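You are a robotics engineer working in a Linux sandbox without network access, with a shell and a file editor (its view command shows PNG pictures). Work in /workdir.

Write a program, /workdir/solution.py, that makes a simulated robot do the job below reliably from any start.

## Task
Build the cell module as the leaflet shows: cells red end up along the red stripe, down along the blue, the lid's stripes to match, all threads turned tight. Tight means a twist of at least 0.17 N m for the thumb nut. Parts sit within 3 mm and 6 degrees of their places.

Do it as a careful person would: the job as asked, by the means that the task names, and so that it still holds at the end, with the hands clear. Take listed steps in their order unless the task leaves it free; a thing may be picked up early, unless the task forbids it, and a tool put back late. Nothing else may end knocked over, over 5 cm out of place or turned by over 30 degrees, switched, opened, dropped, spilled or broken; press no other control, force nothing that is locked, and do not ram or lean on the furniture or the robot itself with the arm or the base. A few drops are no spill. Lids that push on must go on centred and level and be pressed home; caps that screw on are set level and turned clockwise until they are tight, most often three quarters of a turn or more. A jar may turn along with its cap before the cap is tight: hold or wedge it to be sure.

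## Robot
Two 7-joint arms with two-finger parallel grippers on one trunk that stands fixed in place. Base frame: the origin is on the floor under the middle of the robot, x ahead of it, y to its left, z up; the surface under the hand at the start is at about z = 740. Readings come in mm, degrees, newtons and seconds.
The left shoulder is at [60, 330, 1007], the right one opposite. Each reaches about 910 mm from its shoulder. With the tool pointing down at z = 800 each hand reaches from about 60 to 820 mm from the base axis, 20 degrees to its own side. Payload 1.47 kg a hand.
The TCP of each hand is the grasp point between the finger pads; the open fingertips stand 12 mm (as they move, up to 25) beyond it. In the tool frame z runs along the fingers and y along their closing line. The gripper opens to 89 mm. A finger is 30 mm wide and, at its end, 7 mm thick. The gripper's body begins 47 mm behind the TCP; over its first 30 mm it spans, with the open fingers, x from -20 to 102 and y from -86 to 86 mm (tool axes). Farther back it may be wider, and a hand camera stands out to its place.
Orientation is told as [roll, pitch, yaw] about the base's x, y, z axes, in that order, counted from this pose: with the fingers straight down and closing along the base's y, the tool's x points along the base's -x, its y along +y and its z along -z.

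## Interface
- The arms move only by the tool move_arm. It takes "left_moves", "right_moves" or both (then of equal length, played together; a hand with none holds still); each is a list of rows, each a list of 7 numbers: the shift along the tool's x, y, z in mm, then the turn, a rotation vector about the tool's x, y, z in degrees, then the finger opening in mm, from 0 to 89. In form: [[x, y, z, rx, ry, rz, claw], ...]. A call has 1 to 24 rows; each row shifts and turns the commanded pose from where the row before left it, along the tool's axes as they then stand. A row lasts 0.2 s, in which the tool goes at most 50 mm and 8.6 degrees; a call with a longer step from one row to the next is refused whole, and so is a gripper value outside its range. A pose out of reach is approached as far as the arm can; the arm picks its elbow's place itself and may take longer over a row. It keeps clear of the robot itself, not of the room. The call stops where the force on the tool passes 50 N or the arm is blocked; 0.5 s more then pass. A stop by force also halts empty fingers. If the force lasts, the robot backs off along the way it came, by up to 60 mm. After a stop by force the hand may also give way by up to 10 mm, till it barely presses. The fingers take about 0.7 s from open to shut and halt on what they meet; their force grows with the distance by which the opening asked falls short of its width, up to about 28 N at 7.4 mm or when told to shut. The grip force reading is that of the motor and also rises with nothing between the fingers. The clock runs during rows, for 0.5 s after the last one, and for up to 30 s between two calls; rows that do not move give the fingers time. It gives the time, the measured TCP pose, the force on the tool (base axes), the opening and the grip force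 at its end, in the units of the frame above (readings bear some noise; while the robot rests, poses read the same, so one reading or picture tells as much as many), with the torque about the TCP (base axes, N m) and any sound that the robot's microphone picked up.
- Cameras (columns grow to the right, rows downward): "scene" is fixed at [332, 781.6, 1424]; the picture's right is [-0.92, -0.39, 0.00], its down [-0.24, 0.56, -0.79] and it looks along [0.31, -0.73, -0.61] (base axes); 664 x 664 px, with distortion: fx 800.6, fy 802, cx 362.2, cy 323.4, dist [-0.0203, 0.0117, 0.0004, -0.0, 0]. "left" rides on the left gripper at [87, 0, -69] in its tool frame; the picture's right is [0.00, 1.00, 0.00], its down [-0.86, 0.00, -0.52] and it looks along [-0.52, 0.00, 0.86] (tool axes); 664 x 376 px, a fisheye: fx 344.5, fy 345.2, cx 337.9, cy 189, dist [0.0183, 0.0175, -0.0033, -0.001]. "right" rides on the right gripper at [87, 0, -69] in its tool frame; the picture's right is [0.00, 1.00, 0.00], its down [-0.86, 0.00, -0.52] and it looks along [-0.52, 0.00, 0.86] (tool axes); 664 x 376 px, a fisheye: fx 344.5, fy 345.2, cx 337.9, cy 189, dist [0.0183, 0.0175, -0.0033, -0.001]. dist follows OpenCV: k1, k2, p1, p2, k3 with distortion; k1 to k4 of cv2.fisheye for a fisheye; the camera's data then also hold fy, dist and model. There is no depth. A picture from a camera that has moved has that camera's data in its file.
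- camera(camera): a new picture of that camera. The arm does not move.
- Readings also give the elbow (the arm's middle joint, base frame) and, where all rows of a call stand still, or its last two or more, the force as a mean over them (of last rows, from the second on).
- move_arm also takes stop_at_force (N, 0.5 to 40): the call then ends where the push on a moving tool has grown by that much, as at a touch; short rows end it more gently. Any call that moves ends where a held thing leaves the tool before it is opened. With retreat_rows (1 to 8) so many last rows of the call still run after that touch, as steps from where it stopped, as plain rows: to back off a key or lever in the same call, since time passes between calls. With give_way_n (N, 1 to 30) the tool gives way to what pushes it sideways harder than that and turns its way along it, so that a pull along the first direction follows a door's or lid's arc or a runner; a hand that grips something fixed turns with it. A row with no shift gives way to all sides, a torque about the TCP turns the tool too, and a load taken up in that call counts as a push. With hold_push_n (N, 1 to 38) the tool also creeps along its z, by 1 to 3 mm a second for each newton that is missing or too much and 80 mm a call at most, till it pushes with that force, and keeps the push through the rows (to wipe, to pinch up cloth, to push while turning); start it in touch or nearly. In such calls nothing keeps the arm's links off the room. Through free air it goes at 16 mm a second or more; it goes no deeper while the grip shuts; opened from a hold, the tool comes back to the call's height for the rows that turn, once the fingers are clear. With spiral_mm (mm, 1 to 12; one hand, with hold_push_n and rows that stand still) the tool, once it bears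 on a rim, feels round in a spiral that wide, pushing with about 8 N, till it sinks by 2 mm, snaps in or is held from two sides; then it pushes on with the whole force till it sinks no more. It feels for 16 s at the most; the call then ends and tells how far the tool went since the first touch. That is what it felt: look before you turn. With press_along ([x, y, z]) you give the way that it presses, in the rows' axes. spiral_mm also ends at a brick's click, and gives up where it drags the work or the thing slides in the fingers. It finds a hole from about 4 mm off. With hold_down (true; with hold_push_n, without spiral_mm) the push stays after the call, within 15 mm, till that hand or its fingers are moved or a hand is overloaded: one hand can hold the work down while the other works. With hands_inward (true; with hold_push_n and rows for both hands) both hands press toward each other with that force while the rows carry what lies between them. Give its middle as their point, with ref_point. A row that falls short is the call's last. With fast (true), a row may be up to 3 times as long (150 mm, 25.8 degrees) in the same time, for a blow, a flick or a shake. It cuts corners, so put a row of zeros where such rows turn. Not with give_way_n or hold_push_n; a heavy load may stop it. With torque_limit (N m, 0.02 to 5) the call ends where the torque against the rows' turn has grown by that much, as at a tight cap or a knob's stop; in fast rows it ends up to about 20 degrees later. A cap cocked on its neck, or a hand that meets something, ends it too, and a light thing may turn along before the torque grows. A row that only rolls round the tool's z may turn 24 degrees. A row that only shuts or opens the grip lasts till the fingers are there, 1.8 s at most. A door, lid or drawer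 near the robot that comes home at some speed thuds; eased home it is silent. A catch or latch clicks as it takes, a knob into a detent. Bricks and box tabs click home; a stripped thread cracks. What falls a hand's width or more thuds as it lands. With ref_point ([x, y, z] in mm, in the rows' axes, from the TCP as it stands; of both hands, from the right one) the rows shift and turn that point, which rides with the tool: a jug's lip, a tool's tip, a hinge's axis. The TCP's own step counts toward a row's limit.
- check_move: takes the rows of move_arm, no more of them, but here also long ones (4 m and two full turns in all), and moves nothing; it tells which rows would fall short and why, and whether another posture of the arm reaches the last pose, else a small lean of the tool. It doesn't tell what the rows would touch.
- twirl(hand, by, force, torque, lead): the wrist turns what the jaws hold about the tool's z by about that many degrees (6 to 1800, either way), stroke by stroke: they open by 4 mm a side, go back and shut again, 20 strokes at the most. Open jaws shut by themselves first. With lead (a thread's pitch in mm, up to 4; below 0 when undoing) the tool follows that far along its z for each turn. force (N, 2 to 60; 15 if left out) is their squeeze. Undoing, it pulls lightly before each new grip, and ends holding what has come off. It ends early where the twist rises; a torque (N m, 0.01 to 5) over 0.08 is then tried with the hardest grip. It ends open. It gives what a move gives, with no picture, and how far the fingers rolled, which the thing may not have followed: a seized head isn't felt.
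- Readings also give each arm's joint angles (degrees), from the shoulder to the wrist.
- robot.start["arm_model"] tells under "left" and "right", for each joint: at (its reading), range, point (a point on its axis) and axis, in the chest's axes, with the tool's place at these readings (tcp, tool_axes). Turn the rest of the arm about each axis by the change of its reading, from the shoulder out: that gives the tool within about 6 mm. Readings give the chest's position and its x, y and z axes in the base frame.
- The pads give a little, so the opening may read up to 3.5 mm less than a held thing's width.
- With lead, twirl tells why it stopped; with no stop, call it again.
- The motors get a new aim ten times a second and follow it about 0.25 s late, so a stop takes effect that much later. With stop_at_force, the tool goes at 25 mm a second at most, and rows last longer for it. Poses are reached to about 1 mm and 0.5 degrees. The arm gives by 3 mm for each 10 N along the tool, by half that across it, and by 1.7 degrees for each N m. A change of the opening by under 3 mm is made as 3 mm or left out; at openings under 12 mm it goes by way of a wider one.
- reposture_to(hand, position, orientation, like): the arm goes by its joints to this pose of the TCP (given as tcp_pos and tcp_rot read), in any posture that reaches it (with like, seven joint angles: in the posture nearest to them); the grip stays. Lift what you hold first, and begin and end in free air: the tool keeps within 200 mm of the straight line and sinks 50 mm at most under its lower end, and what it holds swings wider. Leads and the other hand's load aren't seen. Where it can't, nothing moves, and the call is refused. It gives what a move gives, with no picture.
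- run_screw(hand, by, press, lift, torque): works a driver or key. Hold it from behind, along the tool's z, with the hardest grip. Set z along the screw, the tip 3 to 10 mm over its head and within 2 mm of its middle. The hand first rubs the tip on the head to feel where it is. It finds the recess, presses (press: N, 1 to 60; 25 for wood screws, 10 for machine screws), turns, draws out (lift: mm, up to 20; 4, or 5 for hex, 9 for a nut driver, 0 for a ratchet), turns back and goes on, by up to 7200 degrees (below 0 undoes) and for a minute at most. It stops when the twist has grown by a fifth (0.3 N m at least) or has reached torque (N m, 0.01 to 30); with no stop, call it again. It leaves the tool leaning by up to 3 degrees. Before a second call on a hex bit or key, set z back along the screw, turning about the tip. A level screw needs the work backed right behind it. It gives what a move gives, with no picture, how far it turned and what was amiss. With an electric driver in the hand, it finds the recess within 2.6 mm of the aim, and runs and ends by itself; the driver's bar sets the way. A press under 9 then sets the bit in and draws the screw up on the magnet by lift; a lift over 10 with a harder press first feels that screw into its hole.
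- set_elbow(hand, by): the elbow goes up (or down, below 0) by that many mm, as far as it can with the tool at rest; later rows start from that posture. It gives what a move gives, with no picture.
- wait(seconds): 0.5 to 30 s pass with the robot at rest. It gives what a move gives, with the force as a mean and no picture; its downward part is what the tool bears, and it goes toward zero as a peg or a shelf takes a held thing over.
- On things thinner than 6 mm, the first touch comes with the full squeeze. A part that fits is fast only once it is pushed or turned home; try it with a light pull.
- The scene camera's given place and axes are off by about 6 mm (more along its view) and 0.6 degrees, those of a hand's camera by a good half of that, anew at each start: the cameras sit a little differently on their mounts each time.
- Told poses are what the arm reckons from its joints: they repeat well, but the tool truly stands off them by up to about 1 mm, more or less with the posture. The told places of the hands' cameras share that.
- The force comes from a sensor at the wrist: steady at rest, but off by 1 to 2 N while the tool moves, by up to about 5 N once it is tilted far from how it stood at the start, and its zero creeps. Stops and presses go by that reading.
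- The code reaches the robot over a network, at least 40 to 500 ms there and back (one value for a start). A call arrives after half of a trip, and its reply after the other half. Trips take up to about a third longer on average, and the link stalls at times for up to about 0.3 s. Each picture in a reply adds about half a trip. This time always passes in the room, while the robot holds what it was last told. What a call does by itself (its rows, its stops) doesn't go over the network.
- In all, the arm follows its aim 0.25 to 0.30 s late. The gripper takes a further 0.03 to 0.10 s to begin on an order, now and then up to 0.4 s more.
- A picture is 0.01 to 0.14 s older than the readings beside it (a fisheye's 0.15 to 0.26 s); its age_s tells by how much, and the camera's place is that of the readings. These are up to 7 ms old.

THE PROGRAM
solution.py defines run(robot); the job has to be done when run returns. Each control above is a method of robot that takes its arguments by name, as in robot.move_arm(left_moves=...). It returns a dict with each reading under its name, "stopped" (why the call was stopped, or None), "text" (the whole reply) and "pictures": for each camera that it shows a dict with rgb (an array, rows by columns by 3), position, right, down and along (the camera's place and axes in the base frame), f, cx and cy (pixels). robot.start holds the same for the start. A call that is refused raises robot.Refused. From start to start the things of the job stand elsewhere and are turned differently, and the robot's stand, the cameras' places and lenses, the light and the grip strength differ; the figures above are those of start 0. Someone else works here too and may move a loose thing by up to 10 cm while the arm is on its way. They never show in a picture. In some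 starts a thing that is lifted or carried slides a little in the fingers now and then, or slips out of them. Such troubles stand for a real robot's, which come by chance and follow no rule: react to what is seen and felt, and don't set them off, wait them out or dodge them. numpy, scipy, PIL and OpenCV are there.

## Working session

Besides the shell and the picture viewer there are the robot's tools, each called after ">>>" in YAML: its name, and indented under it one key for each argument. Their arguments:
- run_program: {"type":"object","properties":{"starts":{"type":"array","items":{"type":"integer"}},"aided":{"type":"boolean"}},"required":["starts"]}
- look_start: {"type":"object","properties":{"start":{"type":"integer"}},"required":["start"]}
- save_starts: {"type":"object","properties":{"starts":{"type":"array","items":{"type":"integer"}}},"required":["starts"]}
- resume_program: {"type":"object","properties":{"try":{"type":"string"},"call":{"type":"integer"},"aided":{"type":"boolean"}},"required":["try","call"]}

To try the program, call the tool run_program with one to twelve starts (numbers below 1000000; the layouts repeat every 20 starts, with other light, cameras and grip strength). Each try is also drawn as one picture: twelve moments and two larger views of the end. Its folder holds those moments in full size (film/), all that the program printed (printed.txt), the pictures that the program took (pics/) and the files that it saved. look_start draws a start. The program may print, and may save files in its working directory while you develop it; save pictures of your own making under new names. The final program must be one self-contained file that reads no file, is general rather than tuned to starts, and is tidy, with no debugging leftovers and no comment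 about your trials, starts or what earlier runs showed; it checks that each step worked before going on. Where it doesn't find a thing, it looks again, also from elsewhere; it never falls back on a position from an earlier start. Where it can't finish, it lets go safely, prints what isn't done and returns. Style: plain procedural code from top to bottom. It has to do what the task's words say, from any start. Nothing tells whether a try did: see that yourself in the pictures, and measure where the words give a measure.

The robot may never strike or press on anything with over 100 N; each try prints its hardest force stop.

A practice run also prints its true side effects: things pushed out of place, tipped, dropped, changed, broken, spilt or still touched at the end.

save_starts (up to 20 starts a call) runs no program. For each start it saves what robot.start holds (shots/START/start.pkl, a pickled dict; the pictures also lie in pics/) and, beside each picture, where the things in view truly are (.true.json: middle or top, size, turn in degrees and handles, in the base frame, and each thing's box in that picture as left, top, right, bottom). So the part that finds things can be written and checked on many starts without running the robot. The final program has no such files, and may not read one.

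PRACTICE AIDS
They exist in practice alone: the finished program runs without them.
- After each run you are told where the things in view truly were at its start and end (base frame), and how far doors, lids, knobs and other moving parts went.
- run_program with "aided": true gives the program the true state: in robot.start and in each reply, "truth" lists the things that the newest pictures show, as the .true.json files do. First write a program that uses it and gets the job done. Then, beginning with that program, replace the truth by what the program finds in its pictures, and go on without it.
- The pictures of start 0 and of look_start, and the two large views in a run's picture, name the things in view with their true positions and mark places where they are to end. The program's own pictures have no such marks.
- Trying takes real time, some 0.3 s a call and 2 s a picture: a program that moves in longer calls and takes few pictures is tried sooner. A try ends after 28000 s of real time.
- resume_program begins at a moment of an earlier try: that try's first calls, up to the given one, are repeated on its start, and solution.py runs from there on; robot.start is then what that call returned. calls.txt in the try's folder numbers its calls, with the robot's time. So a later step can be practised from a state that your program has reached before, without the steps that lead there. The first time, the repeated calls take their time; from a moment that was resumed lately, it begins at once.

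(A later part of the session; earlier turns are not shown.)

View /workdir/v/a.png

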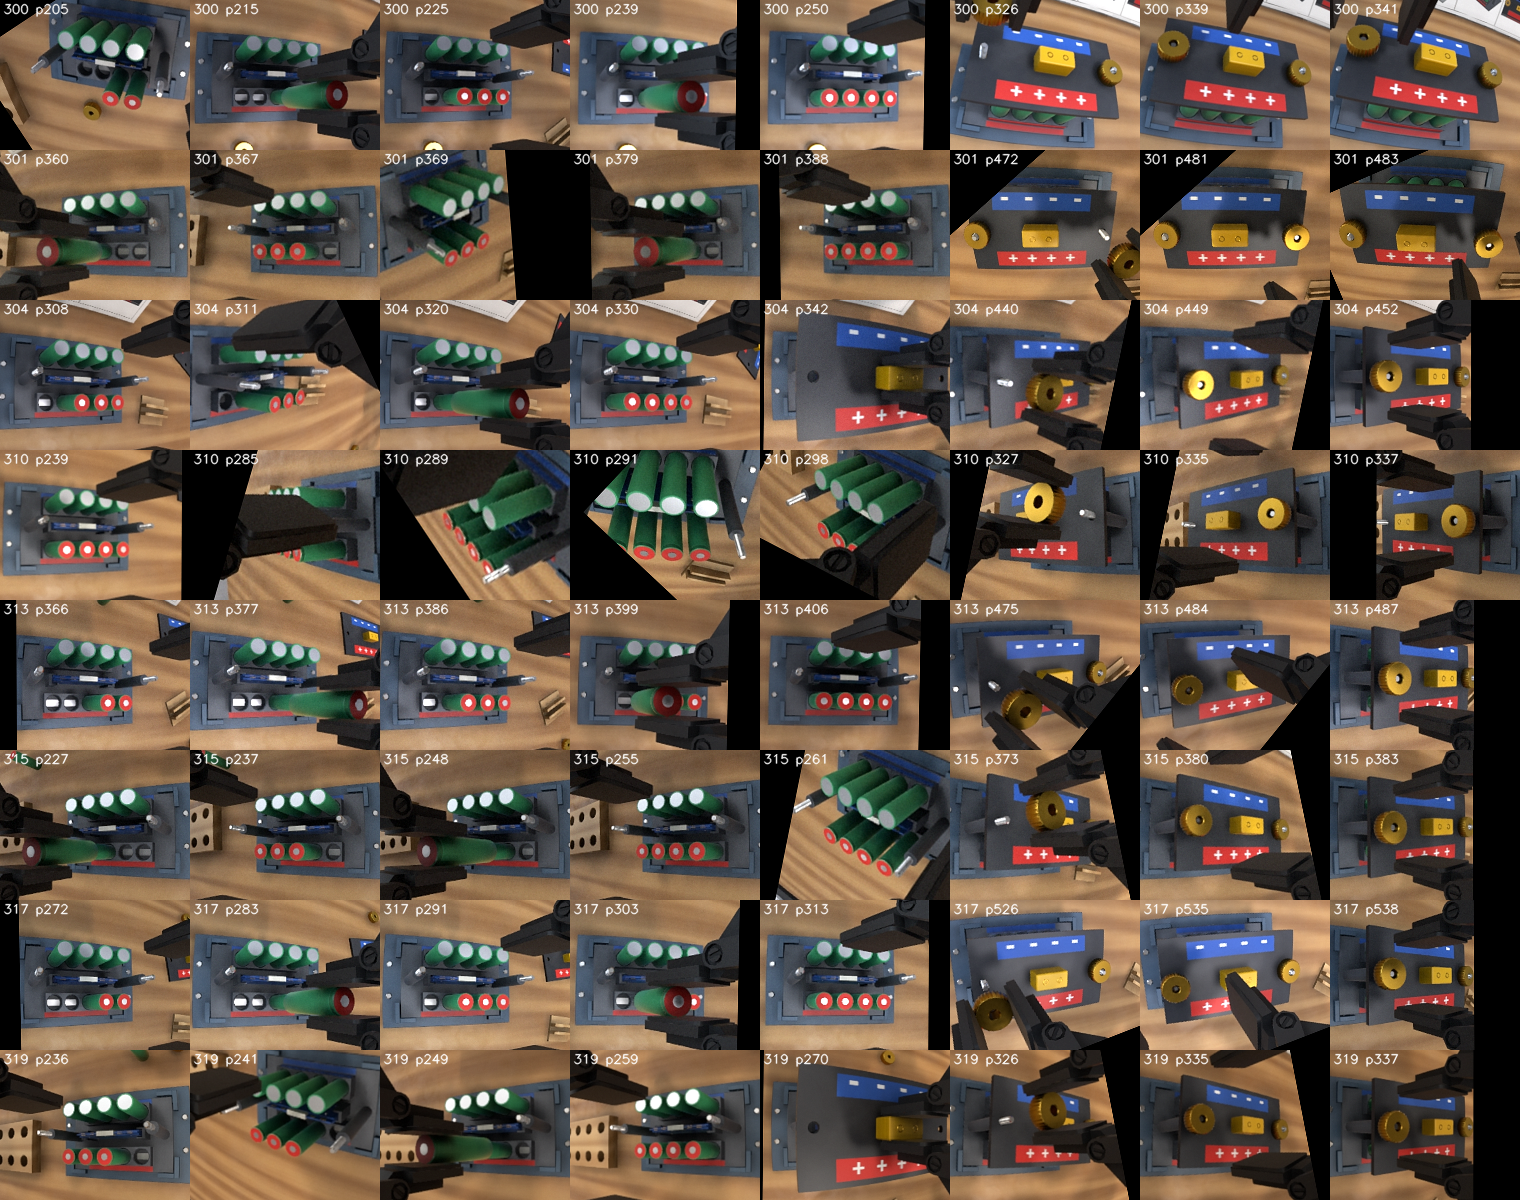

